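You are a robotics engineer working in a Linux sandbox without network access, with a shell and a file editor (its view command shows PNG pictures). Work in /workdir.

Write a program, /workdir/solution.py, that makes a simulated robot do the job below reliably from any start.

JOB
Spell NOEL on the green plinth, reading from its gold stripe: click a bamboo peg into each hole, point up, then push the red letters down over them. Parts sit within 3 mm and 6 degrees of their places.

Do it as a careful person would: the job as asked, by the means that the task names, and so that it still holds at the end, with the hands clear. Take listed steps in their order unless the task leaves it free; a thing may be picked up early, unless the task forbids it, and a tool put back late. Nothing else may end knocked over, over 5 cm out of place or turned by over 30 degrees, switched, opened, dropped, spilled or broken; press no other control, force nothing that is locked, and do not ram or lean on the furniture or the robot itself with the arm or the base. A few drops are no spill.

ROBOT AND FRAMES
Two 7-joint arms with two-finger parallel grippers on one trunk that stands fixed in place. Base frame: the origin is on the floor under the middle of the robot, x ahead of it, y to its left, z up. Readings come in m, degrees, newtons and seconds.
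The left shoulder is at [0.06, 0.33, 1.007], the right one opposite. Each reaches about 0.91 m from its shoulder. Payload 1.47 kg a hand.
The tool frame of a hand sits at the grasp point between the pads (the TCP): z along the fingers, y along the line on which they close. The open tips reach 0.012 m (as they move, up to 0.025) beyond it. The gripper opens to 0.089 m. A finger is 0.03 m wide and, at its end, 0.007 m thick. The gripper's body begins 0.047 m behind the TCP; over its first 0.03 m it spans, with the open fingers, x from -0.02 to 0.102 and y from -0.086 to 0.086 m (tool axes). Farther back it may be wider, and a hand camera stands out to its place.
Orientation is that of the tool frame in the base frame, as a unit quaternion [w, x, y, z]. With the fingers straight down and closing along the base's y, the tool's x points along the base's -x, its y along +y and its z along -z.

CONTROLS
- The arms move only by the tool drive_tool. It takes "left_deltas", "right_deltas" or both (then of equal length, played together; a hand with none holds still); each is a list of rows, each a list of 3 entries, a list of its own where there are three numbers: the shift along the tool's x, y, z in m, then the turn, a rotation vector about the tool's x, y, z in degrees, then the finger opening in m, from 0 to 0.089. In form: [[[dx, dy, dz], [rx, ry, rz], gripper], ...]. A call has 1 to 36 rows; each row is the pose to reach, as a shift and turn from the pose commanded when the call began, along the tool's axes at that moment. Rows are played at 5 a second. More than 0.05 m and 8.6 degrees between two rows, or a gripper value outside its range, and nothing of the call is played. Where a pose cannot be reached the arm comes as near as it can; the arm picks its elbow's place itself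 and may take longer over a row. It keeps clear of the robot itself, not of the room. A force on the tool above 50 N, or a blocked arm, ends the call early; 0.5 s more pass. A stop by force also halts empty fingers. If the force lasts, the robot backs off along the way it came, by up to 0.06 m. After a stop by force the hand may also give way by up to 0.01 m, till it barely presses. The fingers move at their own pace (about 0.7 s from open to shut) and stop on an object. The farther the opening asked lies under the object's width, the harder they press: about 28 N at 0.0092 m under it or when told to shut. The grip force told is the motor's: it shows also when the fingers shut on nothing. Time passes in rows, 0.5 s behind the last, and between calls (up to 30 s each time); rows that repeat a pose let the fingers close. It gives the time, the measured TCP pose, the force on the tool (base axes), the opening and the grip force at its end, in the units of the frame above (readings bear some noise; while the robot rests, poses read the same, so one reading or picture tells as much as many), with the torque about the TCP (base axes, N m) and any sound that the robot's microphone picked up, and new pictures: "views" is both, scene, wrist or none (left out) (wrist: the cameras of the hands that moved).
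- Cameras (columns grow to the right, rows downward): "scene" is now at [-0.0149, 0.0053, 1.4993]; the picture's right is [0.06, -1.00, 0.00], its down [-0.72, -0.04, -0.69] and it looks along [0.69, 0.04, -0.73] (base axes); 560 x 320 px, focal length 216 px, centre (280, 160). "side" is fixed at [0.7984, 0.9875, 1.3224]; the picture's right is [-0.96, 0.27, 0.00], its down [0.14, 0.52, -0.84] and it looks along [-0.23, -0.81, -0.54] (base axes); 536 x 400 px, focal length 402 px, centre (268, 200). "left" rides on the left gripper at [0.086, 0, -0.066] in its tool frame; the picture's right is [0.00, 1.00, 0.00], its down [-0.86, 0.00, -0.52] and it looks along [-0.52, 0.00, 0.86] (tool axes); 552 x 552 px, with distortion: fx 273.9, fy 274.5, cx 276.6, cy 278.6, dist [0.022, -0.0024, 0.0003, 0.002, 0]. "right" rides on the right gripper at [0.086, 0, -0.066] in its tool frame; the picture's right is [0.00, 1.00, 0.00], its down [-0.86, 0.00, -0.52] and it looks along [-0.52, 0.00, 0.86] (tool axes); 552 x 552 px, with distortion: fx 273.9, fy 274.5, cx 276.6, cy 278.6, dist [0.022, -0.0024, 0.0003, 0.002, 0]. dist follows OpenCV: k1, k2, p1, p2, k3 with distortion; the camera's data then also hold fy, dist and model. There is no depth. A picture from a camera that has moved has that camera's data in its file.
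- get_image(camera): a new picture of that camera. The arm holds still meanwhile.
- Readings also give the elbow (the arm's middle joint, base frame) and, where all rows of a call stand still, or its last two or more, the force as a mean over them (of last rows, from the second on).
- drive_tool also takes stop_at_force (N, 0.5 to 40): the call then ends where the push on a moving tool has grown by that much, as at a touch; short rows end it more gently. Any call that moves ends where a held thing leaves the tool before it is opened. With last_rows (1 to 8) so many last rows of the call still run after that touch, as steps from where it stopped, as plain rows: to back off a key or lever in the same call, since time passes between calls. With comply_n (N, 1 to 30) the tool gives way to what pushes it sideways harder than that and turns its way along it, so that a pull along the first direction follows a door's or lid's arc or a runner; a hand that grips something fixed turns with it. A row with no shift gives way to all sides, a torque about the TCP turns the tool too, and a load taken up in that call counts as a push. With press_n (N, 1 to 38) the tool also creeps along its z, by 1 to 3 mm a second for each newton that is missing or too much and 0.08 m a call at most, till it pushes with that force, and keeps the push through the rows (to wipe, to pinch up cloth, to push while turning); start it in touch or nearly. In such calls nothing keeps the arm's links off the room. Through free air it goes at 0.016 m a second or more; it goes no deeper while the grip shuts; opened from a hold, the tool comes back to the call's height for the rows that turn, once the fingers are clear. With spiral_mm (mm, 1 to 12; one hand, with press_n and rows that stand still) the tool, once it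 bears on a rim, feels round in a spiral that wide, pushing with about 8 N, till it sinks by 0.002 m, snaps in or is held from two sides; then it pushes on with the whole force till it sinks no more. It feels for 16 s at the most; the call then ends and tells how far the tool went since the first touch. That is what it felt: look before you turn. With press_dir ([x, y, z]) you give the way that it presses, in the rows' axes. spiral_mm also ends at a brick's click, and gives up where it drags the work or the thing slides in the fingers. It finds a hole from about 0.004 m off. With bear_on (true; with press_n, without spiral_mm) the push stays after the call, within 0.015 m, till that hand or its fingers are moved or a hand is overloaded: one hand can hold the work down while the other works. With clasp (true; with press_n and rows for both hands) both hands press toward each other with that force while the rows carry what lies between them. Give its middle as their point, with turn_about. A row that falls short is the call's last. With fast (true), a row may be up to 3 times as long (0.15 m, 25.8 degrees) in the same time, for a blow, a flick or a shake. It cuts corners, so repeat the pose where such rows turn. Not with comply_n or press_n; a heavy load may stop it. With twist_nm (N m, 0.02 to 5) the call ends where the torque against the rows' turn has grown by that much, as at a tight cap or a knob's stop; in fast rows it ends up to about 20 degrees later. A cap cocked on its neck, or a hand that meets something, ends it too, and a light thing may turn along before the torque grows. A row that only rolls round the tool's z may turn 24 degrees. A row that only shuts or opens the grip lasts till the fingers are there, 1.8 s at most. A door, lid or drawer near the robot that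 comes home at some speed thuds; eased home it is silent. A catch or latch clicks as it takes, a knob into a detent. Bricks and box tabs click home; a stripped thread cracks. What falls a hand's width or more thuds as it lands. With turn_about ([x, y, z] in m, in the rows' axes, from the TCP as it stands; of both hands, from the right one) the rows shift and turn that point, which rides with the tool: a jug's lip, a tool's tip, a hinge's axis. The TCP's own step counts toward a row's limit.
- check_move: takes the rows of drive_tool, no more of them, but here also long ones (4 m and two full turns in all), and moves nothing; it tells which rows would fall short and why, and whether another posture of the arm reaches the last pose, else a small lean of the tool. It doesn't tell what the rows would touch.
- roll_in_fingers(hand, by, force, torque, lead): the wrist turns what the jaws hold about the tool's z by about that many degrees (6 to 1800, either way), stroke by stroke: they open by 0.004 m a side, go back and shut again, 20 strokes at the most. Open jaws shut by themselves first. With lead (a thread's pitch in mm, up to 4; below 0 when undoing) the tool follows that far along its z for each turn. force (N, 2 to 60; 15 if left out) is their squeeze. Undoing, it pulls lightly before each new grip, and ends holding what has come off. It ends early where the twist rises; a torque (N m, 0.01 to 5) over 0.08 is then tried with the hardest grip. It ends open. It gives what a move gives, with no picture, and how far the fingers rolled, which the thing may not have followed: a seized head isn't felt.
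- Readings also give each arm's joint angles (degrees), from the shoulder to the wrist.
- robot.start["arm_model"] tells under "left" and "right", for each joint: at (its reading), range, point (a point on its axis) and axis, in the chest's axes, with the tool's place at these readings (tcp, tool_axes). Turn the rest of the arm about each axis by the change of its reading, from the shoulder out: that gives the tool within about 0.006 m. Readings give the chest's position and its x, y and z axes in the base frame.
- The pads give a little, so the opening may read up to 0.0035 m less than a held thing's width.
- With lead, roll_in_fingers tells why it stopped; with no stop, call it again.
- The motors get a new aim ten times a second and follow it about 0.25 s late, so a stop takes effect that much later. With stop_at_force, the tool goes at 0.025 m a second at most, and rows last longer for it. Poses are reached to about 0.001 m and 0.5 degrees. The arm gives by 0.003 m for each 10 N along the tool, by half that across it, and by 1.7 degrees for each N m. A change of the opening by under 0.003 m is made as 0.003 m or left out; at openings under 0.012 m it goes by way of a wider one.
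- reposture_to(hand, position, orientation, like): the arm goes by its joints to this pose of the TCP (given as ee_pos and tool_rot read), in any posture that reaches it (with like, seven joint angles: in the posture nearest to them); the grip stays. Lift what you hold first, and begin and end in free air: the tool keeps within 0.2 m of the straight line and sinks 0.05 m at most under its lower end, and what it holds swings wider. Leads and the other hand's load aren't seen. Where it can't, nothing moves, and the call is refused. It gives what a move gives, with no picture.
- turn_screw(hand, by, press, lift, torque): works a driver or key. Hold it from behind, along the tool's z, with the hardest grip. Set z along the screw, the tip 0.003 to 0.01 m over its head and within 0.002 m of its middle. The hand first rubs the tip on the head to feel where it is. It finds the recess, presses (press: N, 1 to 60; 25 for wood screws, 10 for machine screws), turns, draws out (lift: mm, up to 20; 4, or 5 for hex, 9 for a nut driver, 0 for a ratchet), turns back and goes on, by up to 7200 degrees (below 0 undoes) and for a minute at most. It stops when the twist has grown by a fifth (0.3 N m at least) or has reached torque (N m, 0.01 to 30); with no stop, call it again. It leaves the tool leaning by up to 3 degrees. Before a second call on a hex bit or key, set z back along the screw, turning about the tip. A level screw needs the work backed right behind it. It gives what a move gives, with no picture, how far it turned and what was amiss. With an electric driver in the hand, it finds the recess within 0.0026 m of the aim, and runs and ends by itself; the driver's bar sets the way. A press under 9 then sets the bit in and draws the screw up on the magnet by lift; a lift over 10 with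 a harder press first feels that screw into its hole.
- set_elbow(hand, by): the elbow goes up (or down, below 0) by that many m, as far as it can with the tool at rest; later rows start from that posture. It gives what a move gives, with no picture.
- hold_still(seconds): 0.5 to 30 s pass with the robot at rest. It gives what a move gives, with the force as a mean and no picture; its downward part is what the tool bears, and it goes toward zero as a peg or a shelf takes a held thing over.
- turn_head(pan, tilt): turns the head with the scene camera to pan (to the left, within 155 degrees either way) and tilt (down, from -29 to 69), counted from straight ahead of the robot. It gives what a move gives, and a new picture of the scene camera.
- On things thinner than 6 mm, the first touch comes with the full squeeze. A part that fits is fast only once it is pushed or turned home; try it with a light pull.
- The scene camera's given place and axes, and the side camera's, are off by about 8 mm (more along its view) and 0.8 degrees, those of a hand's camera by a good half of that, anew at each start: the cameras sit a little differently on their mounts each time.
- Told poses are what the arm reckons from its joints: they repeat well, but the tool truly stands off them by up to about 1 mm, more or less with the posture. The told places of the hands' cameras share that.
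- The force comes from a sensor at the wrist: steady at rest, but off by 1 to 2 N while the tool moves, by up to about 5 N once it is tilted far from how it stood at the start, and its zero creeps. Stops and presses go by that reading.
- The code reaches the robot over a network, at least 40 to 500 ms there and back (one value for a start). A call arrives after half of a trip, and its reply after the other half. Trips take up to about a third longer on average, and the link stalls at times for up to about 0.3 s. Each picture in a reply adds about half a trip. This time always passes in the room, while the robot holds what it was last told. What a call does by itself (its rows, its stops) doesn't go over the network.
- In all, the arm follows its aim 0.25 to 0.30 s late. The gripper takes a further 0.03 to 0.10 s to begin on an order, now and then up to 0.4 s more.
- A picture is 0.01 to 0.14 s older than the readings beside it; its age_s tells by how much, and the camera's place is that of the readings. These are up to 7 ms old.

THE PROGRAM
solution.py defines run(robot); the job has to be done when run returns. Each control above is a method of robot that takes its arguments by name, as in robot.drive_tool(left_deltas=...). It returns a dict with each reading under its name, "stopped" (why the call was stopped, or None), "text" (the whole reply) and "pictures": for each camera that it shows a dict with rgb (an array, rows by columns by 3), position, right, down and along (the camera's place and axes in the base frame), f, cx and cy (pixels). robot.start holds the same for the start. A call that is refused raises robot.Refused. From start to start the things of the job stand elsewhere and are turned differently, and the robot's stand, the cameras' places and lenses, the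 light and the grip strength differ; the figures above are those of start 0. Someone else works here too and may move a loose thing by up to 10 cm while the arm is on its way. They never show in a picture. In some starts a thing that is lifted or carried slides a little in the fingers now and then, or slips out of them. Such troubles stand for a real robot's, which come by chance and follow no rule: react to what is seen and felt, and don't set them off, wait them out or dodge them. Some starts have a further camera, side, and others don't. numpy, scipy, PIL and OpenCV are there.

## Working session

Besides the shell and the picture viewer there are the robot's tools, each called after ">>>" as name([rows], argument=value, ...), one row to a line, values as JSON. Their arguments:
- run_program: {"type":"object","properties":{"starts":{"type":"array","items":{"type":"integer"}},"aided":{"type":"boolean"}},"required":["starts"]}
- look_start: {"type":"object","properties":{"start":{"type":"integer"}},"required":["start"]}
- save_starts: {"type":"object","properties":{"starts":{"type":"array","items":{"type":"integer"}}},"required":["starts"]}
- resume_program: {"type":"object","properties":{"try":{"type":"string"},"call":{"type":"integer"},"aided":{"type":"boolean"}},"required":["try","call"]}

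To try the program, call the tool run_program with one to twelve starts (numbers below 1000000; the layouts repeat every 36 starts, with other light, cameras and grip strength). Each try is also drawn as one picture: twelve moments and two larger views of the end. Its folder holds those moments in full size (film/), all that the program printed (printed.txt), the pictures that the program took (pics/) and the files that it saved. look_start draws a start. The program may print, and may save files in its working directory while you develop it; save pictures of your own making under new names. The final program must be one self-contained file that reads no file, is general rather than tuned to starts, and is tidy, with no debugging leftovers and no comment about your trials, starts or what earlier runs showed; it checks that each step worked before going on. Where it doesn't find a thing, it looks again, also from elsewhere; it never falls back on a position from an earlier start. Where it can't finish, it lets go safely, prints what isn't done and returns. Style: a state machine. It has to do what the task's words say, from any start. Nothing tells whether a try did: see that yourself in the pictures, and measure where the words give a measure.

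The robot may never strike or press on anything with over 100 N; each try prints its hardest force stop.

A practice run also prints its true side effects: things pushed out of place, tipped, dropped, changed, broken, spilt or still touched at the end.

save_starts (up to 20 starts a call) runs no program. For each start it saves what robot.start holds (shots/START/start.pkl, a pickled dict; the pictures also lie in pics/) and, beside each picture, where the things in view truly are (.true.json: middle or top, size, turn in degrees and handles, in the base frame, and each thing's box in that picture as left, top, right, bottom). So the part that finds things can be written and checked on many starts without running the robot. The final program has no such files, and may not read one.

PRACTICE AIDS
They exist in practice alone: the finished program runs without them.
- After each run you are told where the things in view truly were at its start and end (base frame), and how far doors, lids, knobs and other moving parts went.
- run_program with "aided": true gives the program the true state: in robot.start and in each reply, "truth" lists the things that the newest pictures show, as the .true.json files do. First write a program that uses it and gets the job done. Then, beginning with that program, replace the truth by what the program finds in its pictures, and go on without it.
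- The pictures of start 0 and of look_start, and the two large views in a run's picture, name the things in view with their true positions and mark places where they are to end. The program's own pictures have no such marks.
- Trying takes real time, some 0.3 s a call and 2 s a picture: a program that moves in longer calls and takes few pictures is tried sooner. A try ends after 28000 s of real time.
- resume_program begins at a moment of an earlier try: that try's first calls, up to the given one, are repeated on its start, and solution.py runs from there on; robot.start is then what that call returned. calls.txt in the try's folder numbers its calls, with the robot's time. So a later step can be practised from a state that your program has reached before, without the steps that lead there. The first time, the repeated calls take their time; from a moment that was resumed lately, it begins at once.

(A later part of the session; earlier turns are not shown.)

```bash
cd /workdir; cat src/h_plans.py src/g_room.py
```

```text
# ---------------------------------------------------------------------------- grasps

@dataclass(eq=False)
class Grasp:
    """A way to hold a thing."""

    tool: np.ndarray       # in the thing's frame
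    span: float            # the thing's size between the pads
    width: float           # what is left of it in the grip
    opening: float         # for coming and leaving
    run_up: float          # from where the hand comes, back along the fingers
    cost: float
    seats: bool = True     # whether the thing can be pushed home in it
    sidle: float = 0.0     # how far the open hand then feels its way along the tool's x

    @property
    def body(self):
        """The room that the hand needs to come, shut and leave."""
        return swept_hand(round(self.opening, 3), round(self.width, 3))


@functools.lru_cache(None)
def swept_hand(opening, width):
    return np.vstack([hand_points(width), hand_points(opening), hand_points(opening)[::2] - Z * 0.03])


FOAM_SQUASH = 0.585
PAD_HALF_WIDTH, PAD_LENGTH, PALM = 0.015, 0.042, 0.043


def letter_grasps_from(shape, closing, fingers):
    """The best few grasps of a letter for a direction of closing and of the fingers."""
    turn = np.c_[np.cross(closing, fingers), closing, fingers]
    across, between, deep = (shape.surface @ turn).T
    ahead, options = np.flatnonzero(np.abs(fingers) > 0.01), []
    for aside in np.linspace(-48, 48, 25) * MM:
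        corners = (aside + np.array([[-1], [1]]) * PAD_HALF_WIDTH) * turn[ahead, 0] * np.sign(fingers[ahead])
        inside_far_faces = ((LETTER_SIZE[ahead] / 2 - 4 * MM - corners) / np.abs(fingers[ahead])).min()
        for tip in min(inside_far_faces, deep.min() + PALM + 0.025) - np.array([0, 0.012, 0.024]):
            lane = (np.abs(across - aside) < PAD_HALF_WIDTH + 5 * MM) & (deep < tip + 5 * MM)
            pads = (np.abs(across - aside) < PAD_HALF_WIDTH) & (np.abs(deep - tip + PAD_LENGTH / 2) < PAD_LENGTH / 2)
            if pads.any():
                low, high = between[lane].min(), between[lane].max()
                area = min((between[pads] < low + MM).sum(), (between[pads] > high - MM).sum()) * 2.5 ** 2
                width = FOAM_SQUASH * (high - low)
                tool = pose(turn @ [aside, (low + high) / 2, tip - finger_reach(width)], turn)
                lever = np.hypot(across[pads].mean() - across.mean(), deep[pads].mean() - deep.mean())
                cost = 1.5 * max(0, 1 - area / 800) + lever / 0.1 + 5 * max(0, tip - deep.min() - 0.05)
                if area > 300:
                    options.append(Grasp(tool, high - low, width, min(high - low + 0.022, WIDE_OPEN),
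                                         tip - deep.min() + 0.02, cost, seats=closing is Y))
    kept = []
    for grasp in sorted(options, key=lambda option: option.cost):
        if len(kept) < 3 and all(apart(grasp.tool, other.tool)[0] > 0.02 for other in kept):
            kept.append(grasp)
    return kept


@functools.lru_cache(None)
def letter_grasps(shape):
    """Grasps by the faces and by the sides.  The latter squash the holes out of their places."""
    grasps = [grasp for closing in (Y, X) for angle in range(0, 360, 15)
              for grasp in letter_grasps_from(shape, closing, rot(closing, angle) @ -Z)]
    return grasps + [replace(grasp, tool=grasp.tool @ pose(rotation=rot(Z, 180))) for grasp in grasps]


def peg_grasp(turn, corner, side, cost, seats=False, span=2 * PEG_RADIUS, play=0.016):
    """A grasp with one corner of the pads, or what lies between them, at a place given in millimetres."""
    tool = pose(np.array(corner) * MM - turn @ [side * PAD_HALF_WIDTH, 0, finger_reach(span)], turn)
    return Grasp(tool, span, span, span + play, 0.035, cost, seats)


def finger_presses():
    """The ends of the shut fingers on a peg's point."""
    return [Grasp(pose(rotation=pointing(0, tilt)) @ pose(-Z * finger_reach(0)), 0.0, 0.0, 0.0, 0.02, abs(tilt) / 10)
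            for tilt in (0, 8, 16, -8)]


def letter_presses(shape):
    """The same on a letter's top, as near to its middle as that is flat."""
    top = shape.surface[shape.surface[:, 2] > 0.054]
    spots = [[x, 0, LETTER_SIZE[2] / 2 / MM] for x in (0, -24, 24) if np.abs(top[:, 0] / MM - x).min() < 2]
    return [peg_grasp(pointing(heading, tilt), spot, np.sign(tilt), abs(tilt) / 30 + abs(spot[0]) / 20, span=0, play=0)
            for heading in range(0, 360, 30) for tilt in (0, 15, -15, 30, -30, -45) for spot in spots]


def standing_peg_grasps(depth, seats=True, play=0.016):
    """Grasps from above.  With a positive tilt the hand's camera sees the foot from the side."""
    return [peg_grasp(pointing(0, sign * tilt), (sign * aside, 0, -depth), sign, cost + 1.8 * (sign < 0), seats,
                      play=play)
            for sign in (1, -1) for tilt, aside, cost in ((30, -3, 0.2), (15, -7, 0), (0, -10, 0.6), (42, 0, 0.6))]


@functools.lru_cache(None)
def lying_peg_grasps():
    """Grasps across a peg and, for tight spots, by its ends; the pads reach down to what it lies on."""
    grasps, middle = [], -Z * PEG_LENGTH / 2 / MM
    for spin, tilt in itertools.product((0, 180, 90, -90), (30, 40, 50, 60, 75, 90, 105, 120, 130, 140, 150)):
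        turn, side = rot(X, spin) @ pointing(0, tilt), np.sign(tilt - 90)
        if abs(spin) == 90:
            ways = [(along, 2.0, PEG_LENGTH, 0.009) for along in ((0,) if side else (0, -12, 12))]
        else:
            ways = [(along, abs(along) / 30 + cost, 2 * PEG_RADIUS, play) for play, cost in ((0.016, 0), (0.007, 1))
                    for along in ((-9, -3, 3, 9) if side else (0, -20, 20))]
        grasps += [peg_grasp(turn, middle + rot(X, spin) @ [3.3, 0, along], side, cost, span=span, play=play)
                   for along, cost, span, play in ways]
    return grasps


def wall_grasps(frame, plinth):
    """For a peg that lies against a wall of the kit: upright fingers sidle up to that wall and shut along it."""
    grasps = []
    for heading, side, sidle in itertools.product((0, 90, 180, 270), (1, -1), (3 * MM, 6 * MM)):
        turn = frame[:3, :3].T @ plinth[:3, :3] @ pointing(heading, 0)
        across, between, _ = np.abs(Peg.foot @ turn)
        if across < 0.027:
            aside = side * (across / 2 + 3 * MM - PAD_HALF_WIDTH - sidle)
            tool = pose(Peg.foot / 2 + turn @ [aside, 0, 3.3 * MM - finger_reach(0.02)], turn)
            grasps.append(Grasp(tool, PEG_LENGTH, 2 * PEG_RADIUS, between + 0.014, 0.035, 4.0, False, side * sidle))
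    return grasps


# ---------------------------------------------------------------------------- plans

@dataclass(eq=False)
class Place:
    """A pose of a thing, with the shifts from it by which the thing is brought or taken away."""

    frame: np.ndarray
    way: list
    cost: float = 0.0
    exacting: bool = False     # only for grasps that can push the thing home
    home: bool = False
    hole: int = None           # for a peg, the hole that it goes into


@dataclass(eq=False)
class Move:
    """One arm takes a thing from one place to another."""

    arm: Arm
    grasp: Grasp
    source: Place
    target: Place
    carry: np.ndarray = None
    trail: np.ndarray = None   # the arm's postures on the whole way

    @property
    def pick(self):
        return self.source.frame @ self.grasp.tool

    @property
    def drop(self):
        return self.target.frame @ self.grasp.tool

    @property
    def ready(self):
        return backed(self.pick, self.grasp.run_up)

    @property
    def way_out(self):
        return [pose(shift) @ self.pick for shift in (0 * Z, *self.source.way)]

    @property
    def way_in(self):
        return [pose(shift) @ self.drop for shift in (*self.target.way[::-1], 0 * Z)]

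    @property
    def path(self):
        return [*glide_through([self.ready, *self.way_out]), *self.carry,
                *glide_through([*self.way_in, backed(self.drop, self.grasp.run_up)])]


def glide_through(tools, step=0.03):
    return [row for start, end in itertools.pairwise(tools) for row in glide(start, end, step=step)]


class Planner:
    """Finds the cheapest chain of moves that takes a thing to a goal, by way of resting places.

    Costs begin as rough guesses; only those on the cheapest chain are looked into more closely.
    """

    REGRASP = 2.0

    def __init__(self, arms, solid, grasps, sources, stages, goals, obstacles, clutter, blamed):
        self.arms, self.solid, self.grasps, self.places = arms, solid, grasps, [*sources, *stages, *goals]
        self.sources, self.stages, self.goals = np.split(
            np.arange(len(self.places)), np.cumsum([len(sources), len(stages)]))
        self.obstacles, self.clutter = obstacles, clutter
        self.everything = Relief(np.maximum(obstacles.heights, clutter.heights))
        self.frames = np.array([place.frame for place in self.places])
        self.tools = self.frames[:, None] @ np.array([grasp.tool for grasp in grasps])
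        self.costs = np.array([self.rough_costs(arm, blamed) for arm in arms])
        self.rolls = np.array([arm.model.roll(self.tools) for arm in arms]) / 400
        self.cleared, self.rehearsed, self.holder = set(), {}, None

    def rough_costs(self, arm, blamed):
        """For each place and grasp; poses at which this arm has had trouble cost more."""
        run_ups = pose(-Z * np.array([[grasp.run_up] for grasp in self.grasps]))
        costs = np.maximum(arm.model.effort(self.tools), arm.model.effort(self.tools @ run_ups))
        costs += np.add.outer([place.cost for place in self.places], [grasp.cost / 2 for grasp in self.grasps])
        costs[np.outer([place.exacting for place in self.places], [not g.seats for g in self.grasps])] = np.inf
        for culprit, tool in blamed:
            costs += 1.5 * (culprit is arm) * (np.abs(self.tools - tool) @ [1, 1, 1, 8] < 0.25).all(-1)
        distances, angles = apart(arm.commanded, self.tools[self.sources].reshape(-1, 4, 4))
        costs[self.sources] += (0.6 * distances + angles / 400).reshape(len(self.sources), -1)
        return costs

    def begin_in_hand(self, arm):
        """The thing is in that arm's hand already, in the first of the grasps."""
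        self.holder = arm
        self.costs[:, self.sources] = np.inf
        self.costs[self.arms.index(arm), self.sources, 0] = 0
        self.cleared.update(self.sources)

    def cheapest_chain(self):
        """Its cost, and its moves as the numbers of an arm, two places and a grasp."""
        to_go = np.full(len(self.places), np.inf)
        to_go[self.goals] = 0
        for _ in range(2):
            onward = (self.costs + to_go[:, None]).min(1, keepdims=True)
            to_go[self.stages] = (self.costs[:, self.stages] + onward).min((0, 2), initial=np.inf) + self.REGRASP
        total, chain, here = 0.0, [], self.sources
        while here[0] not in self.goals:
            there = np.flatnonzero(to_go < to_go[here[0]])
            grasps = np.flatnonzero(np.isfinite(self.costs[:, here]).any((0, 1)))
            if not len(grasps):
                return np.inf, []
            costs, rolls = self.costs[..., grasps], self.rolls[..., grasps]
            haul = np.abs(self.frames[here, None] - self.frames[there]).sum(2) @ [0.03, 0.03, 0.03, 0.8]
            steps = costs[:, here, None] + costs[:, None, there] + (haul + to_go[there])[..., None]
            steps += np.abs(rolls[:, here, None] - rolls[:, None, there])
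            if not np.isfinite(steps.min()):
                return np.inf, []
            arm, source, target, grasp = np.unravel_index(steps.argmin(), steps.shape)
            total += steps.min() - to_go[there[target]] + self.REGRASP * bool(chain)
            chain.append((arm, here[source], there[target], grasps[grasp]))
            here = there[target:target + 1]
        return total, chain

    def clear(self, place):
        """Strike out the grasps for which there is no room at a place, and mark the tight ones."""
        self.cleared.add(place)
        for index in np.flatnonzero(np.isfinite(self.costs[:, place]).any(0)):
            points = apply(self.tools[place, index], self.grasps[index].body)
            points = points[points[:, 2] < self.frames[place, 2, 3] + 0.16]
            touching, tight, cluttered = ((points[:, 2] < relief.under(points, berth) + gap).sum()
                                          for relief, berth, gap in ((self.obstacles, 2 * MM, 0.4 * MM),
                                                                     (self.obstacles, 8 * MM, 2.5 * MM),
                                                                     (self.clutter, 4 * MM, 0)))
            self.costs[:, place, index] += np.inf if touching else (tight > 0) + 0.5 * math.sqrt(cluttered)

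    def rehearse(self, arm, source, target, grasp):
        """The move with a route and the postures for it; None if there are none."""
        move = Move(self.arms[arm], self.grasps[grasp], self.places[source], self.places[target])
        model, holding = move.arm.model, self.holder is not None and source in self.sources
        hand = hand_points(round(move.grasp.width, 3))
        body = np.vstack([hand, apply(inverse(move.grasp.tool), self.solid.sparse)])
        for way in (move.way_out[1:], move.way_in[:-1]):
            if len(way) > 1 and self.obstacles.headroom(np.array(glide_through(way, 0.01)), body, 0.004).min() < 0:
                return None
        postures = move.arm.posture if holding else model.postures_for(move.ready)
        postures = postures[np.argsort(model.strain(postures) + np.abs(postures - move.arm.posture).max(1))]
        start, end = move.way_out[-1], move.way_in[0]
        near = apart(start, end)[0] < 3 * MM and apart(start, end)[1] < 3
        for move.carry in [glide(start, end)] if near else routes(move.arm, start, end, body, self.everything):
            skipped = len(glide(move.ready, move.pick)) * holding
            trails = model.follow(postures, move.path[skipped:])
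            if len(trails):
                move.trail = trails[0]
                return move
        return None

    def plan(self):
        """The cost of the cheapest chain that stands a closer look, and its first move."""
        while len(self.rehearsed) < 60:
            cost, chain = self.cheapest_chain()
            if not chain:
                break
            unseen = {place for step in chain for place in step[1:3]} - self.cleared
            for place in unseen:
                self.clear(place)
            if not unseen and all(self.works(step) for step in chain):
                return cost, self.rehearsed[chain[0]]
        return np.inf, None

    def works(self, step):
        """Whether a move stands its rehearsal; if not, its two ends get dearer, and at last are struck out."""
        arm, source, target, grasp = step
        again = step in self.rehearsed
        if not again:
            self.rehearsed[step] = self.rehearse(*step)
        if self.rehearsed[step] is None:
            self.costs[arm, source, grasp] += 0.25
            self.costs[arm, target, grasp] += np.inf if again else 0.5
        return self.rehearsed[step] is not None


# ---------------------------------------------------------------------------- room to move

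class Relief:
    """The height of whatever stands at each place of the table."""

    CELL, CORNER, SHAPE = 0.002, np.array([0.0, -0.9]), (600, 900)

    def __init__(self, heights):
        self.heights = np.array(np.broadcast_to(heights, self.SHAPE), np.float32)
        self.widened = {}

    def cells(self, points):
        index = np.clip(((points[..., :2] - self.CORNER) / self.CELL).astype(int), 0, np.array(self.SHAPE) - 1)
        return index[..., 0], index[..., 1]

    def plus(self, clouds):
        """This relief with things added, each given by points on its surface."""
        result = Relief(self.heights)
        for points in clouds:
            np.maximum.at(result.heights, self.cells(points), points[:, 2])
        return result

    def under(self, points, berth):
        """The greatest height within a berth around each point."""
        if berth not in self.widened:
            self.widened[berth] = cv2.dilate(self.heights, disc(round(berth / self.CELL)))
        return self.widened[berth][self.cells(points)]

    def headroom(self, frames, points, berth):
        """For each of the frames, how high a body riding with it stays over everything."""
        placed = apply(frames, points)
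        return (placed[..., 2] - self.under(placed, berth)).min(-1)


KIT = [((-370, 370), (-180, 60), BOARD), ((-140, 140), (-135, -105), -0.012),       # board, rack,
       ((-157, -110), (-43, 43), -0.015), ((110, 157), (-43, 43), -0.015),          # the blocks beside
       ((-187, 187), (-18, 18), -0.015), ((-175, 175), (-30, 30), 0.0)]             # the plinth, plinth


def kit_levels(points):
    """The level of the table or the kit under points, all in the plinth's frame."""
    x, y, levels = points[..., 0] / MM, points[..., 1] / MM, TABLE
    for (left, right), (near, far), level in KIT:
        levels = np.where((left < x) & (x < right) & (near < y) & (y < far), level, levels)
    return levels


def kit_relief(plinth):
    middles = [corner + (np.arange(size) + 0.5) * Relief.CELL for corner, size in zip(Relief.CORNER, Relief.SHAPE)]
    return Relief(plinth[2, 3] + kit_levels(apply(inverse(plinth), level_grid(*middles, 0.0))))


def find_clutter(views, plinth):
    """Points within the other things that stand on the table around the board."""
    grid = np.moveaxis(np.mgrid[-0.6:0.6:0.006, -0.18:0.3:0.006, TABLE + 0.006:0.12:0.006], 0, 3)
    columns = apply(plinth, grid[kit_levels(grid[:, :, 0]) == TABLE])
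    kept, votes = Evidence(views, 'pale').carve(columns.reshape(-1, 3), 0)
    solid = np.zeros(columns.shape[:2], bool)
    solid.ravel()[kept[votes >= 2]] = True
    return columns[solid & (solid.cumsum(1) > 0.6 * np.arange(solid.shape[1]))]


def routes(arm, start, goal, body, relief, margin=0.012):
    """Paths of the tool that keep a body riding with it clear of the relief, the lowest first."""
    if relief.headroom(goal, body, 0.002) < -MM:
        return
    top, ways = max(start[2, 3], goal[2, 3]), [False, True]
    for level in [0, *np.arange(top, top + 0.25, 0.02)]:
        above = [arm.model.within_reach(raised(end, level - end[2, 3]), 0.012) if level > end[2, 3] + MM else end
                 for end in (start, goal)]
        rise = [] if above[0] is start else list(glide(start, above[0]))
        descent = [] if above[1] is goal else list(glide(above[1], goal))
        if descent and relief.headroom(glide(above[1], goal, step=0.008), body, 0.002).min() < -MM:
            continue
        for long_way in list(ways):
            fine = np.array([above[0], *glide(*above, long_way, step=0.015)])
            if relief.headroom(fine, body, margin).min() >= margin / 2:
                ways.remove(long_way)
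                yield np.array(rise + list(glide(*above, long_way, step=0.04)) + descent)
        if not ways:
            return


def gap_between(links, other_links):
    """The least distance between the middle lines of two arms."""
    first, second = (np.concatenate([np.linspace(a, b, 8) for a, b in itertools.pairwise(chain)])
                     for chain in (links, other_links))
    return np.linalg.norm(first[:, None] - second, axis=2).min()


def travel(arm, goal, relief, posture=None):
    """Take an empty hand to a pose; a posture that is given is the one to arrive in."""
    body = hand_points(round(arm.width, 2))
    if posture is None:
        postures = arm.model.postures_for(goal)
        if not len(postures):
            raise Trouble(f'the {arm.side} hand cannot reach that pose')
        posture = postures[0]
    for path in routes(arm, arm.commanded, goal, body, relief):
        trails = arm.model.follow(arm.posture, path)
        if len(trails) and np.abs(trails[0, -1] - posture).max() < 1.2 and len(path) < 30:
            try:
                return arm.move(path)
            except Trouble:
                break
    aloft = relief.heights.max() + 0.11
    if arm.commanded[2, 3] < aloft - 0.01:
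        arm.move_to(arm.model.within_reach(raised(arm.commanded, aloft - arm.commanded[2, 3])))
    above = goal if goal[2, 3] > aloft else arm.model.within_reach(raised(goal, aloft - goal[2, 3]))
    if not arm.reposture(above, posture):
        for tool in (arm.commanded, above):
            neutral = pose(arm.model.shoulder + [0.42, 0, 0.08], pointing(swing_and_twist(tool)[1], 0))
            for easy in arm.model.postures_for(neutral)[:1]:
                arm.reposture(neutral, easy)
        if not arm.reposture(above, posture):
            raise Trouble(f'the {arm.side} arm finds no way')
    if above is not goal:
        arm.move_to(goal)


def viewpoints(arm, target, heading, pitch, distance, roll, relief):
    """Poses from which an arm's camera looks at a target about as wished, the best first."""
    changes = np.array(list(itertools.product(
        (0, -15, 15, -30, 30, -50, 50), (0, 10, 20, 35), (1, 1.2, 1.45, 1.8),
        range(-180, 180, 45) if roll is None else (roll, roll - 35, roll + 35))), float)
    headings, pitches = heading + changes[:, 0], np.minimum(pitch + changes[:, 1], 90)
    sights = Rotation.from_euler('ZYZ', np.c_[headings, pitches - 90, changes[:, 3]], degrees=True).as_matrix()
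    turns = sights @ pointing(0, -CAMERA_AIM)
    tools = pose(target + sights[:, :, 2] * distance * changes[:, 2:3] - turns @ CAMERA_PLACE, turns)
    cost = np.abs(changes[:, 0]) / 30 + changes[:, 1] / 18 + 2.5 * (changes[:, 2] - 1)
    cost += apart(arm.commanded, tools)[1] / 250 if roll is None else np.abs(changes[:, 3] - roll) / 70
    good = (arm.model.spare_reach(tools) > 0.02) & (slant_of(-turns[:, :, 2]) < 66) & (tools[:, 0, 3] > 0.28)
    for index in np.flatnonzero(good)[np.argsort(cost[good])]:
        if relief.headroom(tools[index], hand_points(WIDE_OPEN), 0.02) > 0.02:
            postures = arm.model.postures_for(tools[index])
            if len(postures) and arm.model.strain(postures[:1])[0] < 1.5:
                yield tools[index], postures[0]
```

```bash
cd /workdir; cat src/i_scene.py
```

```text
# ---------------------------------------------------------------------------- what is known of the table

class Scene:
    """Where the plinth, the letters and the pegs are, and where they can be put."""

    def __init__(self, arms):
        self.arms, self.plinth = arms, None
        self.letters, self.pegs = {}, []
        self.seated = set()                     # letters on their pegs; lifted again, they would take the plinth along
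        self.lost = dict.fromkeys(LETTERS)      # letters to look for, and where they were last
        self.peg_last_seen = None
        self.kit = self.clutter = Relief(0.0)
        self.blamed = []                        # arms and tool poses at which something went wrong

    @property
    def top(self):
        return self.plinth[2, 3]

    def set_plinth(self, plinth):
        self.plinth, self.kit = plinth, kit_relief(plinth)

    def shift(self, by):
        """The board has slid, with all that is on it."""
        self.set_plinth(pose(by) @ self.plinth)
        for thing, frame in [*self.things(Shape), *self.things(Peg)]:
            self.put(thing, pose(by) @ frame)

    def local(self, points):
        return apply(inverse(self.plinth), points)

    def seats(self, shape):
        """The poses in which a letter reads right; the O does either way round."""
        return [self.plinth @ shape.seat @ turn for turn in shape.look_alikes if turn[2, 2] > 0]

    def nearest_seat(self, shape):
        return min(self.seats(shape), key=lambda seat: apart(seat, self.letters[shape])[1])

    def is_on_pegs(self, shape):
        step = inverse(self.nearest_seat(shape)) @ self.letters[shape]
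        return np.abs(apply(step, shape.foot) - shape.foot).max() < 0.012 and np.linalg.norm(turn_of(step)) < 20

    def sits_right(self, shape):
        """Whether a letter that is on its pegs is also straight and all the way down."""
        step = inverse(self.nearest_seat(shape)) @ self.letters[shape]
        return step[2, 3] < 1.5 * MM and np.linalg.norm(turn_of(step)) < 3.5

    def things(self, kind, without=None):
        pairs = self.letters.items() if kind is Shape else [(peg, peg.frame) for peg in self.pegs]
        return [pair for pair in pairs if pair[0] is not without]

    def frame_of(self, thing):
        return thing.frame if isinstance(thing, Peg) else self.letters[thing]

    def put(self, thing, frame):
        if isinstance(thing, Peg):
            thing.frame = frame
        else:
            self.letters[thing] = frame
            self.lost.pop(thing, None)

    def lose(self, thing):
        if isinstance(thing, Peg):
            self.pegs.remove(thing)
            self.peg_last_seen = thing.frame[:3, 3]
        else:
            self.lost[thing] = self.letters.pop(thing)[:3, 3]
            self.seated.discard(thing)

    def obstacles(self, without=None):
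        """The kit with the things on it; a letter that is lost might stand anywhere."""
        top = USUAL_TOP if self.plinth is None else self.top
        ground = Relief(top + BOARD + LETTER_SIZE[2] + 0.005) if self.lost else self.kit
        return ground.plus([apply(frame, thing.surface) for kind in (Shape, Peg)
                            for thing, frame in self.things(kind, without)])

    def relief(self, without=None):
        return Relief(np.maximum(self.obstacles(without).heights, self.clutter.heights))

    def evidence(self, views, thing):
        return Evidence(views, 'bamboo' if isinstance(thing, Peg) else 'red', self.things(type(thing), thing))

    @property
    def open_holes(self):
        return [hole for hole in range(len(HOLES)) if all(peg.hole != hole for peg in self.pegs)]

    def free_spots(self, without):
        """A few points on each end of the board, those with the most room around them first."""
        obstacles, ranked = self.obstacles(without), []
        for side in (1, -1):
            spots = apply(self.plinth, [[side * x, y, BOARD] for x in (0.24, 0.28, 0.32)
                                        for y in (-0.125, -0.08, -0.035, 0.01)])
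            room = sum(obstacles.under(spots, berth) < self.top + BOARD + MM for berth in (0.03, 0.045, 0.06, 0.08))
            ranked += sorted(zip(-room, range(len(spots)), spots))[:6]
        return [spot for room, _, spot in sorted(ranked, key=lambda entry: entry[:2]) if room]

    def resting_places(self, shape, rests, ends_only=False):
        """Free places on the board for a letter, in each of some ways of resting."""
        spots = [(side * x, y) for side in (1, -1) for x in (235, 280, 325) for y in (-125, -80, -35, 10)]
        spots += [] if ends_only else [(x, -76) for x in range(-180, 181, 60)]
        obstacles, places = self.obstacles(shape), []
        for rest, yaw in itertools.product(rests, range(0, 360, 30)):
            height = np.abs(rest[2]) @ LETTER_SIZE / 2
            frames = pose([[x * MM, y * MM, BOARD + height] for x, y in spots], rot(Z, yaw) @ rest)
            for frame in frames:
                points = apply(frame, shape.sparse)
                if (kit_levels(points * [1.015, 1.04, 1]) == BOARD).all():
                    points = apply(self.plinth, points)
                    if obstacles.under(points, 0.012).max() < self.top + BOARD + MM:
                        crowded = obstacles.under(points, 0.04).max() > self.top + 0.005
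                        places.append(Place(self.plinth @ frame, [0.025 * Z], 0.2 * crowded))
        return places

    def way_to_seat(self, shape):
        """Ways from a seat with their costs; between seated neighbours a letter comes from the front."""
        above, front = 0.032 * Z, -0.062 * self.plinth[:3, 1]
        number = LETTERS.index(shape)
        if self.seated & set(LETTERS[max(number - 1, 0):number] + LETTERS[number + 1:number + 2]):
            return [([above, above + front], 0.0), ([above], 0.8)]
        return [([above], 0.0)]

    def letter_sources(self, shape):
        """A letter that stands on an edge may be taken with a lean: it tips into the grip."""
        frame = self.letters[shape]
        x, y, z = self.local(frame[:3, 3])
        if abs(x) < 0.2 and abs(y) < 0.04 and z > 0.045:
            ways = self.way_to_seat(shape)
        else:
            ways = [([0.025 * Z], 0.0)]
        leans = (0, 5, -5, 10, -10, 20, -20, 30, -30) if abs(frame[2, 1]) < 0.3 else (0,)
        pivot, edge = pose(frame[:3, 3] + 0.02 * Z), unit(np.cross(frame[:3, 1], Z))
        return [Place(pivot @ pose(rotation=rot(edge, lean)) @ inverse(pivot) @ frame, way,
                      cost + abs(lean) / 8 + 3 * (abs(lean) > 10), exacting=lean != 0)
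                for lean in leans for way, cost in ways]

    def leaning(self, frame, lean):
        """Where the arm is too short for a letter that is upright on the plinth, its top leans toward the reader."""
        return self.plinth @ pose(rotation=rot(X, lean)) @ inverse(self.plinth) @ frame

    def letter_goals(self, shape):
        return [Place(self.leaning(seat, lean), way, cost + 1.5 * (lean / 5) ** 1.5, exacting=True, home=True)
                for seat in self.seats(shape) for lean in (0, 5, 10) for way, cost in self.way_to_seat(shape)]

    def plan(self, thing, grasps, sources, stages, goals, held):
        """The cost and the first move of a plan; `held` is the arm and the grasp that have the thing already."""
        if not goals:
            return np.inf, None
        if held:
            arm, grasp = held
            grasps, sources = [grasp, *grasps], [Place(arm.commanded @ inverse(grasp.tool), [])]
        planner = Planner(self.arms, thing, grasps, sources, stages, goals,
                          self.obstacles(thing), self.clutter, self.blamed)
        if held:
            planner.begin_in_hand(arm)
        return planner.plan()

    def plan_letter(self, shape, staging, held=None):
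        """To the letter's seat; with `staging`, by way of the board if that is easier."""
        upward = self.letters[shape][2, :3]
        rests = [np.eye(3), *(rest for rest in RESTS[2:] if rest[2] @ upward > 0.5 or upward[2] < -0.5)]
        stages = self.resting_places(shape, rests) if staging else []
        return self.plan(shape, letter_grasps(shape), self.letter_sources(shape), stages, self.letter_goals(shape), held)

    def plan_aside(self, shape, held=None, suits=lambda frame: True):
        """To an end of the board, upright if that can be."""
        nearest = max(RESTS, key=lambda rest: rest[2] @ self.letters[shape][2, :3])
        goals = self.resting_places(shape, [np.eye(3)], ends_only=True)
        if nearest is not RESTS[0]:
            goals += [replace(place, cost=place.cost + 2) for place in self.resting_places(shape, [nearest], True)]
        goals = [goal for goal in goals if suits(goal.frame)]
        return self.plan(shape, letter_grasps(shape), self.letter_sources(shape), [], goals, held)

    def plan_truing(self, shape):
        """For a letter on its pegs: a grip turns it straight, the finger tips press it down."""
        seat, frame = self.nearest_seat(shape), self.letters[shape]
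        upright = pose(apply(frame, -shape.foot) - apply(seat, -shape.foot)) @ seat
        turned = abs(turn_of(inverse(seat) @ frame)[2]) > 3 and len(shape.holes) == 1
        places = [Place(self.leaning(upright, lean), [], lean / 5, home=True) for lean in (0, 5)[:1 + turned]]
        return self.plan(shape, letter_grasps(shape) if turned else letter_presses(shape), places, [], places, None)

    def in_hole(self, hole, depth=HOLE_DEPTH):
        """The pose of a peg that stands so deep in a hole."""
        return self.plinth @ pose(HOLES[hole] + Z * (PEG_LENGTH - depth))

    def plan_press(self, peg, grasps):
        """For a peg that stands in its hole."""
        up = (peg.frame[2, 3] - self.in_hole(peg.hole)[2, 3]) * Z
        sources = [Place(pose(peg.frame[:3, 3], turn[:3, :3]), []) for turn in PEG_TURNS]
        goals = [Place(pose(-up) @ source.frame, [up], home=True, hole=peg.hole) for source in sources]
        return self.plan(peg, grasps, sources, [], goals, None)

    def peg_places(self, peg, standing):
        """Free places on the board for a peg."""
        if standing:
            return [Place(pose(spot + Z * PEG_LENGTH) @ turn, [0.022 * Z], number / 20)
                    for number, spot in enumerate(self.free_spots(peg)) for turn in PEG_TURNS]
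        return [Place(peg_at(spot + Z * PEG_RADIUS, turn[:3, 0]), [0.03 * Z], 0.5)
                for spot in self.free_spots(peg) for turn in PEG_TURNS[::2]]

    def plan_peg(self, peg, holes, held=None):
        """Into one of the holes, as far as it goes without a press.

        Only a deep grasp is firm enough for that, so a lying peg is first stood up on the board.
        """
        if not peg.standing:
            middle, axis = apply(peg.frame, peg.foot / 2), peg.frame[:3, 2]
            if abs(axis[2]) < 0.08:
                middle[2] += np.clip(self.kit.under(middle, 0) + PEG_RADIUS - middle[2], 0, 2 * MM)
                axis = unit(axis * [1, 1, 0])
            source = Place(peg_at(middle, axis), [0.03 * Z])
            return self.plan(peg, lying_peg_grasps() + wall_grasps(source.frame, self.plinth), [source],
                             self.peg_places(peg, False), self.peg_places(peg, True), held)
        cover = self.obstacles(peg).under(apply(self.plinth, HOLES), 0.008) - self.top
        goals = [Place(self.in_hole(hole, 0.012) @ turn, [0.024 * Z], exacting=True, hole=hole)
                 for hole in holes if cover[hole] < MM for turn in PEG_TURNS]
        sources = [Place(peg.frame @ turn, [0.022 * Z]) for turn in PEG_TURNS]
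        if peg.rim is not None:
            return self.plan(peg, standing_peg_grasps(22), sources, [], goals, held)
        grasps = standing_peg_grasps(22) + standing_peg_grasps(12, False, 0.009)
        return self.plan(peg, grasps, sources, self.peg_places(peg, True), goals, held)


class Eyes:
    """Takes pictures, and puts the hand cameras where they are needed."""

    ELBOW_ROOM = 0.23

    def __init__(self, robot, readings, scene):
        self.robot, self.readings, self.scene, self.arms = robot, readings, scene, scene.arms
        self.views = []                         # the pictures since anything last moved

    def other(self, arm):
        return self.arms[arm is self.arms[0]]

    def nearer_arm(self, target):
        return min(self.arms, key=lambda arm: np.linalg.norm(arm.model.shoulder - target))

    def picture(self, arm):
        self.readings.update(self.robot.get_image(camera=arm.side))
        self.views.append(View(self.readings['pictures'][arm.side], self.arms, arm))
        return self.views[-1]

    def go_to_view(self, arm, target, heading, pitch, distance, roll=None, keep_off=()):
        """Aim a camera at a target from about this direction, clear of some postures of the other arm."""
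        relief = self.scene.relief()
        for tool, posture in itertools.islice(viewpoints(arm, target, heading, pitch, distance, roll, relief), 4):
            links = arm.model.links(posture)
            if all(gap_between(links, chain) > self.ELBOW_ROOM for chain in keep_off):
                if not keep_off and gap_between(links, self.other(arm).links) < self.ELBOW_ROOM + 0.05:
                    self.park(self.other(arm))
                try:
                    arm.open_to(WIDE_OPEN)
                    travel(arm, tool, relief, posture)
                    return True
                except Trouble:
                    continue
        return False

    def look(self, arm, target, heading, pitch, distance, roll=None):
        """A picture of a target, or None; the heading counts outward from the shoulder's line to it."""
        heading = heading_of(target - arm.model.shoulder) + arm.outward * heading
        if self.go_to_view(arm, target, heading, pitch, distance, roll and roll * arm.outward):
            return self.picture(arm)
        return None

    def park(self, arm):
        """Draw a hand back to its own side, with its camera on the table."""
        middle = self.scene.plinth[:3, 3] if self.scene.plinth is not None else np.array([0.7, 0.0, USUAL_TOP])
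        sight = middle - [0.27, middle[1] + 0.42 * arm.outward, 1.08]
        if not self.go_to_view(arm, middle, heading_of(sight), 35, np.linalg.norm(sight), 0,
                               keep_off=[self.other(arm).links[:2]]):
            raise Trouble(f'the {arm.side} hand cannot be drawn back')

    def post_observer(self, move):
        """Put the idle hand out of a move's way, and if possible where it sees the move's end."""
        arm, target = self.other(move.arm), move.target.frame[:3, 3]
        chains = [move.arm.links, *(move.arm.model.links(posture) for posture in move.trail[::2])]
        sight = target - apply(arm.tool, CAMERA_PLACE)
        aimed = unit(sight) @ arm.tool[:3, :3] @ rot(Y, -CAMERA_AIM)[:, 2] > 0.87 and np.linalg.norm(sight) < 0.5
        clear = min(gap_between(arm.links, chain) for chain in chains) > self.ELBOW_ROOM
        if clear and arm.width > 0.08 and (aimed or move.target.hole is not None):
            return
        for heading, pitch, distance in ((40, 25, 0.33), (55, 25, 0.4), (55, 30, 0.5), (60, 30, 0.65)):
            if move.target.hole is None and \
                    self.go_to_view(arm, target, -arm.outward * heading, pitch, distance, keep_off=chains):
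                return
        self.park(arm)
```

```bash
cd /workdir; sed -n 1,340p src/j_job.py
```

```text
# ---------------------------------------------------------------------------- the job

State = enum.Enum('State', """FIND_PLINTH SURVEY CHOOSE FIND_LETTERS CHECK_ENDS FIND_PEGS APPROACH GRIP CARRY
                              CHECK_GRIP AIM_PEG ENTER_HOLE SINK_PEG PRESS_PEG PUSH_LETTER PRESS_LETTER SET_DOWN
                              LET_GO INSPECT_PEGS INSPECT_SIGN RECOVER PUT_AWAY FINISH DONE""")


class Job:
    """The state machine: each state is the method of its name, and gives the next state."""

    MOST_TROUBLES, MOST_MOVES, MOST_SEARCHES = 25, 60, 12
    ON_POINTS = 0.017                           # a letter that stays so high rests on the pegs' points
    STILL = np.zeros((12, 2))                   # ways to stir a peg, in mm ahead and aside
    SPIRAL = np.array([(0.6 + row / 20) * np.array([1.3, 0.8]) * (rot(Z, 40 * row) @ X)[:2] for row in range(36)])
    PEG_TRIES = np.array([0 * X, *(rot(Z, angle) @ X * 2.8 * MM for angle in (0, 180, 60, 240, 120, 300))])
    LETTER_TRIES = np.array([(0, 0, 0), (0, 2, 0), (0, -2, 0), (3.5, 0, 0), (-3.5, 0, 0)]) * MM
    ROCKING = np.array([(3 * math.sin(row * math.pi / 12), 0.8 * math.sin(row * math.pi / 2)) for row in range(25)])

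    def __init__(self, robot):
        self.robot, self.readings = robot, dict(robot.start)
        self.arms = [Arm(robot, self.readings, side) for side in ('left', 'right')]
        self.scene = Scene(self.arms)
        self.eyes = Eyes(robot, self.readings, self.scene)
        self.thing = self.move = None           # what is being moved, and how
        self.holding = self.pegs_inspected = False
        self.unsure_ends = set()                # letters that may be the other way up
        self.askew = set()                      # letters that are on their pegs, but don't sit right
        self.tries = collections.Counter()

    def run(self):
        state = State.FIND_PLINTH
        while state is not State.DONE:
            try:
                state = getattr(self, state.name.lower())()
            except (Trouble, self.robot.Refused) as trouble:
                print(f'{state.name}: {trouble}')
                state = State.RECOVER if self.may_try('trouble', self.MOST_TROUBLES) else State.FINISH

    def may_try(self, what, limit):
        self.tries[what] += 1
        return self.tries[what] <= limit

    def may_repeat(self, what, limit):
        """The same, counted anew for each move."""
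        return self.may_try((self.tries['move'], what), limit)

    # ------------------------------------------------------------------------ looking

    def find_plinth(self):
        """Find the plinth roughly: in the first pictures, else with the hands aside and the head turned."""
        if not self.may_try(State.FIND_PLINTH, 5):
            return State.FINISH
        pictures = self.robot.start['pictures']
        if self.tries[State.FIND_PLINTH] > 1:
            for arm in self.arms:
                self.eyes.park(arm)
            pan = (0, 25, -25, 0)[self.tries[State.FIND_PLINTH] - 2]
            self.readings.update(self.robot.turn_head(pan=pan, tilt=45))
            views = [View(self.readings['pictures']['scene'], self.arms), *map(self.eyes.picture, self.arms)]
        else:
            views = [View(pictures['scene'], self.arms), *(View(pictures[a.side], self.arms, a) for a in self.arms)]
        plinth = spot_plinth(views)
        if plinth is None:
            return State.FIND_PLINTH
        self.scene.set_plinth(plinth)
        return State.SURVEY

    def survey(self):
        """Look all over the table with both hands; the holes give the plinth's pose and the cameras' mounts."""
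        scene, eyes, sightings = self.scene, self.eyes, []
        eyes.views = []
        for arm in self.arms:
            for aside, *aim in ((0, -45, 45, 0.32, 0), (0, 0, 70, 0.24, -70), (0, 20, 70, 0.24, -170),
                                (0, 50, 45, 0.32, -170), (0.3, 40, 40, 0.32), (0.31, -40, 40, 0.32)):
                view = eyes.look(arm, apply(scene.plinth, [-arm.outward * aside, -0.04, 0]), *aim)
                match = view and match_holes(view, scene.plinth)
                if match:
                    sightings.append((view, *match[:2]))
                    if len(sightings) == 1:
                        scene.set_plinth(match[2])
            if sum(view.carrier is arm for view, _, _ in sightings) < 2:
                print(f'The {arm.side} camera does not find the holes.')
                return State.FIND_PLINTH
        plinth, residual = calibrate(sightings, scene.plinth, self.arms)
        if residual > 0.4:
            print('The sightings of the holes do not agree.')
            return State.FIND_PLINTH
        for view in eyes.views:
            view.recalibrated()
        scene.set_plinth(plinth)
        scene.clutter = Relief(0.0).plus([find_clutter(eyes.views, plinth)])
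        self.spot_standing_pegs(eyes.views)
        return State.CHOOSE

    def spot_standing_pegs(self, views):
        """Add the pegs that the views show in the rack or in the plinth's holes."""
        scene = self.scene
        for peg in [*(Peg(pose(slot + Z * RACK_SHOWING), slot[2]) for slot in apply(scene.plinth, RACK_HOLES)),
                    *(Peg(scene.in_hole(hole, 0.01), scene.top, hole) for hole in scene.open_holes)]:
            if len(scene.pegs) < len(HOLES) and all(apart(peg.frame, other.frame)[0] > 0.01 for other in scene.pegs):
                evidence = scene.evidence(views, peg)
                frame = evidence.refine(peg, peg.frame, UPRIGHT)
                if evidence.fits(peg, frame, 0.35) and np.linalg.norm((frame - peg.frame)[:2, 3]) < 3 * MM:
                    scene.pegs.append(peg)
                    if peg.hole is not None:
                        peg.frame = frame

    def look_around(self, target, distance, round_):
        """Three pictures of a place; each round takes them from other sides."""
        arm, self.eyes.views = self.eyes.nearer_arm(target), self.eyes.views[-3:]
        for heading, pitch in ((-60, 40), (0, 70), (60, 40)) if round_ % 2 else ((-100, 55), (0, 35), (100, 55)):
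            self.eyes.look(arm, target, heading, pitch, distance)

    def sweep(self, round_):
        """A place to search: the middle of the board first, then farther out on both sides."""
        return apply(self.scene.plinth, [(0, -0.3, 0.3, -0.5, 0.5)[round_ % 5], -0.05, BOARD])

    def find_letters(self):
        """Find the lost letters in the pictures at hand, or take more."""
        scene, middle = self.scene, self.scene.plinth[:3, 3]
        sure, doubtful = {}, {}
        if len(self.eyes.views) >= 3:
            sure, doubtful = find_letters(self.eyes.views, list(scene.lost), scene.things(Shape),
                                          middle + [-0.25, -0.65, TABLE], middle + [0.28, 0.65, 0.14], scene.top)
        for shape, frame in sure.items():
            scene.put(shape, frame)
            self.tries[shape, 'search'] = 0
            if len(shape.look_alikes) > 1 and not self.settle_ends(shape, self.eyes.views):
                if abs(frame[2, 2]) > 0.9:
                    scene.put(shape, max(frame @ shape.look_alikes, key=lambda turned: turned[2, 2]))
                else:
                    self.unsure_ends.add(shape)
        for shape, last_seen in list(scene.lost.items())[:1]:
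            if not self.may_try((shape, 'search'), self.MOST_SEARCHES):
                print(f'The {shape.name} cannot be found.')
                del scene.lost[shape]
                break
            round_ = self.tries[shape, 'search']
            if shape in doubtful and round_ % 3:
                self.look_around(doubtful[shape][:3, 3], 0.24, round_)
            else:
                self.look_around(last_seen if round_ == 1 and last_seen is not None else self.sweep(round_), 0.3, round_)
        return State.CHOOSE

    def settle_ends(self, shape, views):
        """Turn a letter's pose the way round in which its holes are at its foot; False if no end was seen."""
        ways = self.scene.letters[shape] @ shape.look_alikes[:2]
        lead, others = 0.0, self.scene.things(Shape, shape)
        for view, (sign, frame) in itertools.product(views, zip((1, -1), ways)):
            contrast = hole_contrast(view, shape, frame, others)
            lead += 0 if contrast is None else sign * (contrast - 0.3)
        if abs(lead) > 0.1:
            self.scene.put(shape, ways[int(lead < 0)])
        return abs(lead) > 0.1

    def check_ends(self):
        """Look at the ends of a letter that reads the same both ways up."""
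        shape = self.unsure_ends.pop()
        if shape not in self.scene.letters:
            return State.CHOOSE
        ways = self.scene.letters[shape] @ shape.look_alikes[:2]
        arm, views = self.eyes.nearer_arm(ways[0, :3, 3]), []
        ways = sorted(ways, key=lambda frame: -frame[:3, 2] @ unit(frame[:3, 3] - arm.model.shoulder))
        for (turn, distance), frame in itertools.product(((0, 0.17), (25, 0.14), (-25, 0.2)), ways):
            end = apply(frame, -Z * LETTER_SIZE[2] / 2)
            pitch = max(slant_of(frame[:3, 2]) - 90, 30)
            if self.eyes.go_to_view(arm, end, heading_of(frame[:3, 2]) + turn, pitch, distance):
                views.append(self.eyes.picture(arm))
                if not self.measure(shape, views[-1:], AT_REST) or self.settle_ends(shape, views):
                    break
        return State.CHOOSE

    def measure(self, thing, views, hold):
        """Bring a thing's pose up to date; if the views show that it has gone, it is lost."""
        evidence = self.scene.evidence(views, thing)
        frame = evidence.refine(thing, self.scene.frame_of(thing), hold)
        misfit = evidence.misfit(thing, frame)
        if misfit is not None and misfit > thing.tolerance * (1 + (thing in self.scene.seated)):
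            print(f'The {thing.name} is not where it was.')
            self.scene.lose(thing)
            self.eyes.views = list(views)
            return False
        if misfit is not None:
            self.scene.put(thing, frame)
        return True

    def letters_stay(self, views):
        """Whether the loose letters that the views show from near by are still about where they were."""
        scene = self.scene
        for shape, frame in scene.things(Shape, self.thing):
            near = [view for view in views if np.linalg.norm(view.camera[:3, 3] - frame[:3, 3]) < 0.5]
            misfit = None if shape in scene.seated else scene.evidence(near, shape).misfit(shape, frame)
            if misfit is not None and misfit > 0.4 and self.may_try((shape, 'moved'), 4):
                print(f'The {shape.name} has been moved.')
                scene.lose(shape)
                self.eyes.views = list(views)
        return not scene.lost

    def find_pegs(self):
        """Find the lost pegs in the pictures at hand, or take more: near ones where something shows."""
        scene, views, leads = self.scene, self.eyes.views[-6:], []
        if len(views) >= 3:
            self.spot_standing_pegs(views)
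            found, leads = find_pegs(views, scene.pegs, scene.plinth, min(self.tries[State.FIND_PEGS] / 4, 1))
            found = [peg for peg in found if self.may_try(tuple(peg.frame[:3, 3].round(2)), 4)]
            scene.pegs += found[:len(HOLES) - len(scene.pegs)]
        if len(scene.pegs) == len(HOLES):
            self.tries[State.FIND_PEGS] = 0
        elif self.may_try(State.FIND_PEGS, self.MOST_SEARCHES):
            round_ = self.tries[State.FIND_PEGS]
            lead = next((lead for lead in leads if self.may_repeat(tuple(lead.round(2)), 2)), None)
            if lead is not None:
                self.look_around(lead, 0.15, round_)
            elif round_ == 1 and scene.peg_last_seen is not None:
                self.look_around(scene.peg_last_seen * [1, 1, 0] + Z * scene.top, 0.22, round_)
            else:
                self.look_around(self.sweep(round_), 0.26, round_)
        return State.CHOOSE

    def inspect_pegs(self):
        """See from two sides that each peg stands in its hole, and all the way down."""
        scene = self.scene
        views = [view for arm in self.arms
                 if (view := self.eyes.look(arm, apply(scene.plinth, [-0.07 * arm.outward, 0, 0.01]), -5, 30, 0.25))]
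        covered = [hole for shape in scene.seated for hole in shape.holes]
        self.pegs_inspected = True
        for peg in [peg for peg in scene.pegs if peg.hole not in covered]:
            if self.measure(peg, views, UPRIGHT) and peg.showing > PEG_LENGTH - HOLE_DEPTH + 2.5 * MM:
                print(f'The peg in hole {peg.hole + 1} stands proud.')
                peg.home = not self.may_try(('proud', peg.hole), 2)
        self.letters_stay(views)
        return State.CHOOSE

    def inspect_sign(self):
        """See from two sides and from above that each letter sits in its place."""
        scene, target = self.scene, apply(self.scene.plinth, Z * 0.05)
        looks = [(self.arms[0], target, 0, 75, 0.28), *((arm, target, -10, 25, 0.3) for arm in self.arms)]
        views = [view for look in looks if (view := self.eyes.look(*look))]
        seated = set(scene.seated)
        scene.seated = {shape for shape in seated if self.measure(shape, views, ANYHOW) and scene.is_on_pegs(shape)}
        self.askew = {shape for shape in scene.seated if not scene.sits_right(shape)}
        return State.FINISH if scene.seated == seated and not self.askew else State.CHOOSE

    # ------------------------------------------------------------------------ deciding

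    def choose(self):
        """What is unknown comes first, then the pegs, then the letters."""
        scene = self.scene
        self.thing = self.move = None
        scene.seated |= {shape for shape in scene.letters if not scene.open_holes and scene.is_on_pegs(shape)}
        if scene.lost:
            return State.FIND_LETTERS
        if self.unsure_ends:
            return State.CHECK_ENDS
        if len(scene.pegs) < len(HOLES) and self.tries[State.FIND_PEGS] <= self.MOST_SEARCHES:
            return State.FIND_PEGS
        if not all(peg.home for peg in scene.pegs):
            plans = itertools.chain(self.peg_plans(), self.clearing_plans())
        elif scene.open_holes:
            return State.FINISH
        elif not self.pegs_inspected:
            return State.INSPECT_PEGS
        elif scene.seated != set(scene.letters):
            plans = self.letter_plans()
        elif self.askew:
            plans = ((shape, scene.plan_truing(shape)[1]) for shape in LETTERS
                     if shape in self.askew and self.may_try((shape, 'truing'), 3))
        else:
            return State.INSPECT_SIGN
        self.thing, self.move = next((plan for plan in plans if plan[1]), (None, None))
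        return State.APPROACH if self.move and self.may_try('move', self.MOST_MOVES) else State.FINISH

    def peg_plans(self):
        """A peg in a hole is pressed with the finger tips and in the grip by turns; only the grip frees a jam.

        Stray pegs come next.  Those in the rack go to the open holes in the same order, or else to any of them.
        """
        scene = self.scene
        for peg in scene.pegs:
            if peg.hole is not None and not peg.home:
                grip_first = self.tries['press', peg.hole] % 2 or peg.showing > PEG_LENGTH - 0.009
                for grasps in (finger_presses(), standing_peg_grasps(14))[::-1 if grip_first else 1]:
                    yield peg, scene.plan_press(peg, grasps)[1]
        loose = sorted((peg for peg in scene.pegs if peg.hole is None), key=lambda peg: scene.local(peg.frame[:3, 3])[0])
        choices = [(peg, scene.open_holes) for peg in loose if peg.rim is None]
        choices += [(peg, [hole]) for peg, hole in zip(loose, scene.open_holes) if peg.rim is not None]
        choices += [(peg, scene.open_holes) for peg in loose if peg.rim is not None]
        for peg, holes in choices:
            yield peg, scene.plan_peg(peg, holes)[1]

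    def clearing_plans(self):
        """Letters that are in the way of the pegs go farther off, the nearest first."""
        scene = self.scene
        wanted = [peg.frame[:3, 3] for peg in scene.pegs if not peg.home]
        wanted += [scene.in_hole(hole)[:3, 3] for hole in scene.open_holes]

        def gap(frame):
            return np.linalg.norm(frame[:3, 3] - wanted, axis=1).min()

        for shape, frame in sorted(scene.letters.items(), key=lambda pair: gap(pair[1])):
            if shape not in scene.seated and gap(frame) < 0.2 and self.may_try((shape, 'aside'), 3):
                yield shape, scene.plan_aside(shape, suits=lambda place: gap(place) > gap(frame) + 0.04)[1]

    def letter_plans(self):
        """The letter that is easiest to seat comes first; before it, any that seated letters would hem in."""
        scene = self.scene
        loose = [shape for shape in LETTERS if shape in scene.letters and shape not in scene.seated]
        near = [shape for shape in loose if (np.abs(scene.local(scene.letters[shape][:3, 3])[:2]) < [0.2, 0.11]).all()]
        for shapes, staging in itertools.product((near, [shape for shape in loose if shape not in near]), (False, True)):
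            plans = [(*scene.plan_letter(shape, staging), shape) for shape in shapes]
            for cost, move, shape in sorted(plans, key=lambda plan: plan[0]):
                if staging or cost < 2 * Planner.REGRASP:
                    yield shape, move

    def replan_in_hand(self, grasp):
        """Go on with the thing as it now sits in the fingers."""
        scene, thing, held = self.scene, self.thing, (self.move.arm, grasp)
        scene.put(thing, self.move.arm.commanded @ inverse(grasp.tool))
        if isinstance(thing, Peg):
            wanted = [hole for hole in scene.open_holes if hole == self.move.target.hole]
            move = scene.plan_peg(thing, wanted, held)[1] or scene.plan_peg(thing, scene.open_holes, held)[1]
        else:
            move = self.pegs_inspected and scene.plan_letter(thing, True, held)[1] or scene.plan_aside(thing, held)[1]
        if not move:
            print(f'There is no way on with the {thing.name} as it sits in the fingers.')
            return State.PUT_AWAY
        self.move = move
        self.eyes.post_observer(move)
        return State.CARRY

    # ------------------------------------------------------------------------ moving things

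    def blame(self, tool):
        self.scene.blamed.append((self.move.arm, tool))

    def approach(self):
        """Bring the open hand before the thing, and see that the thing is still there."""
        scene, move, arm, thing = self.scene, self.move, self.move.arm, self.thing
        self.eyes.post_observer(move)
        arm.open_to(move.grasp.opening)
```

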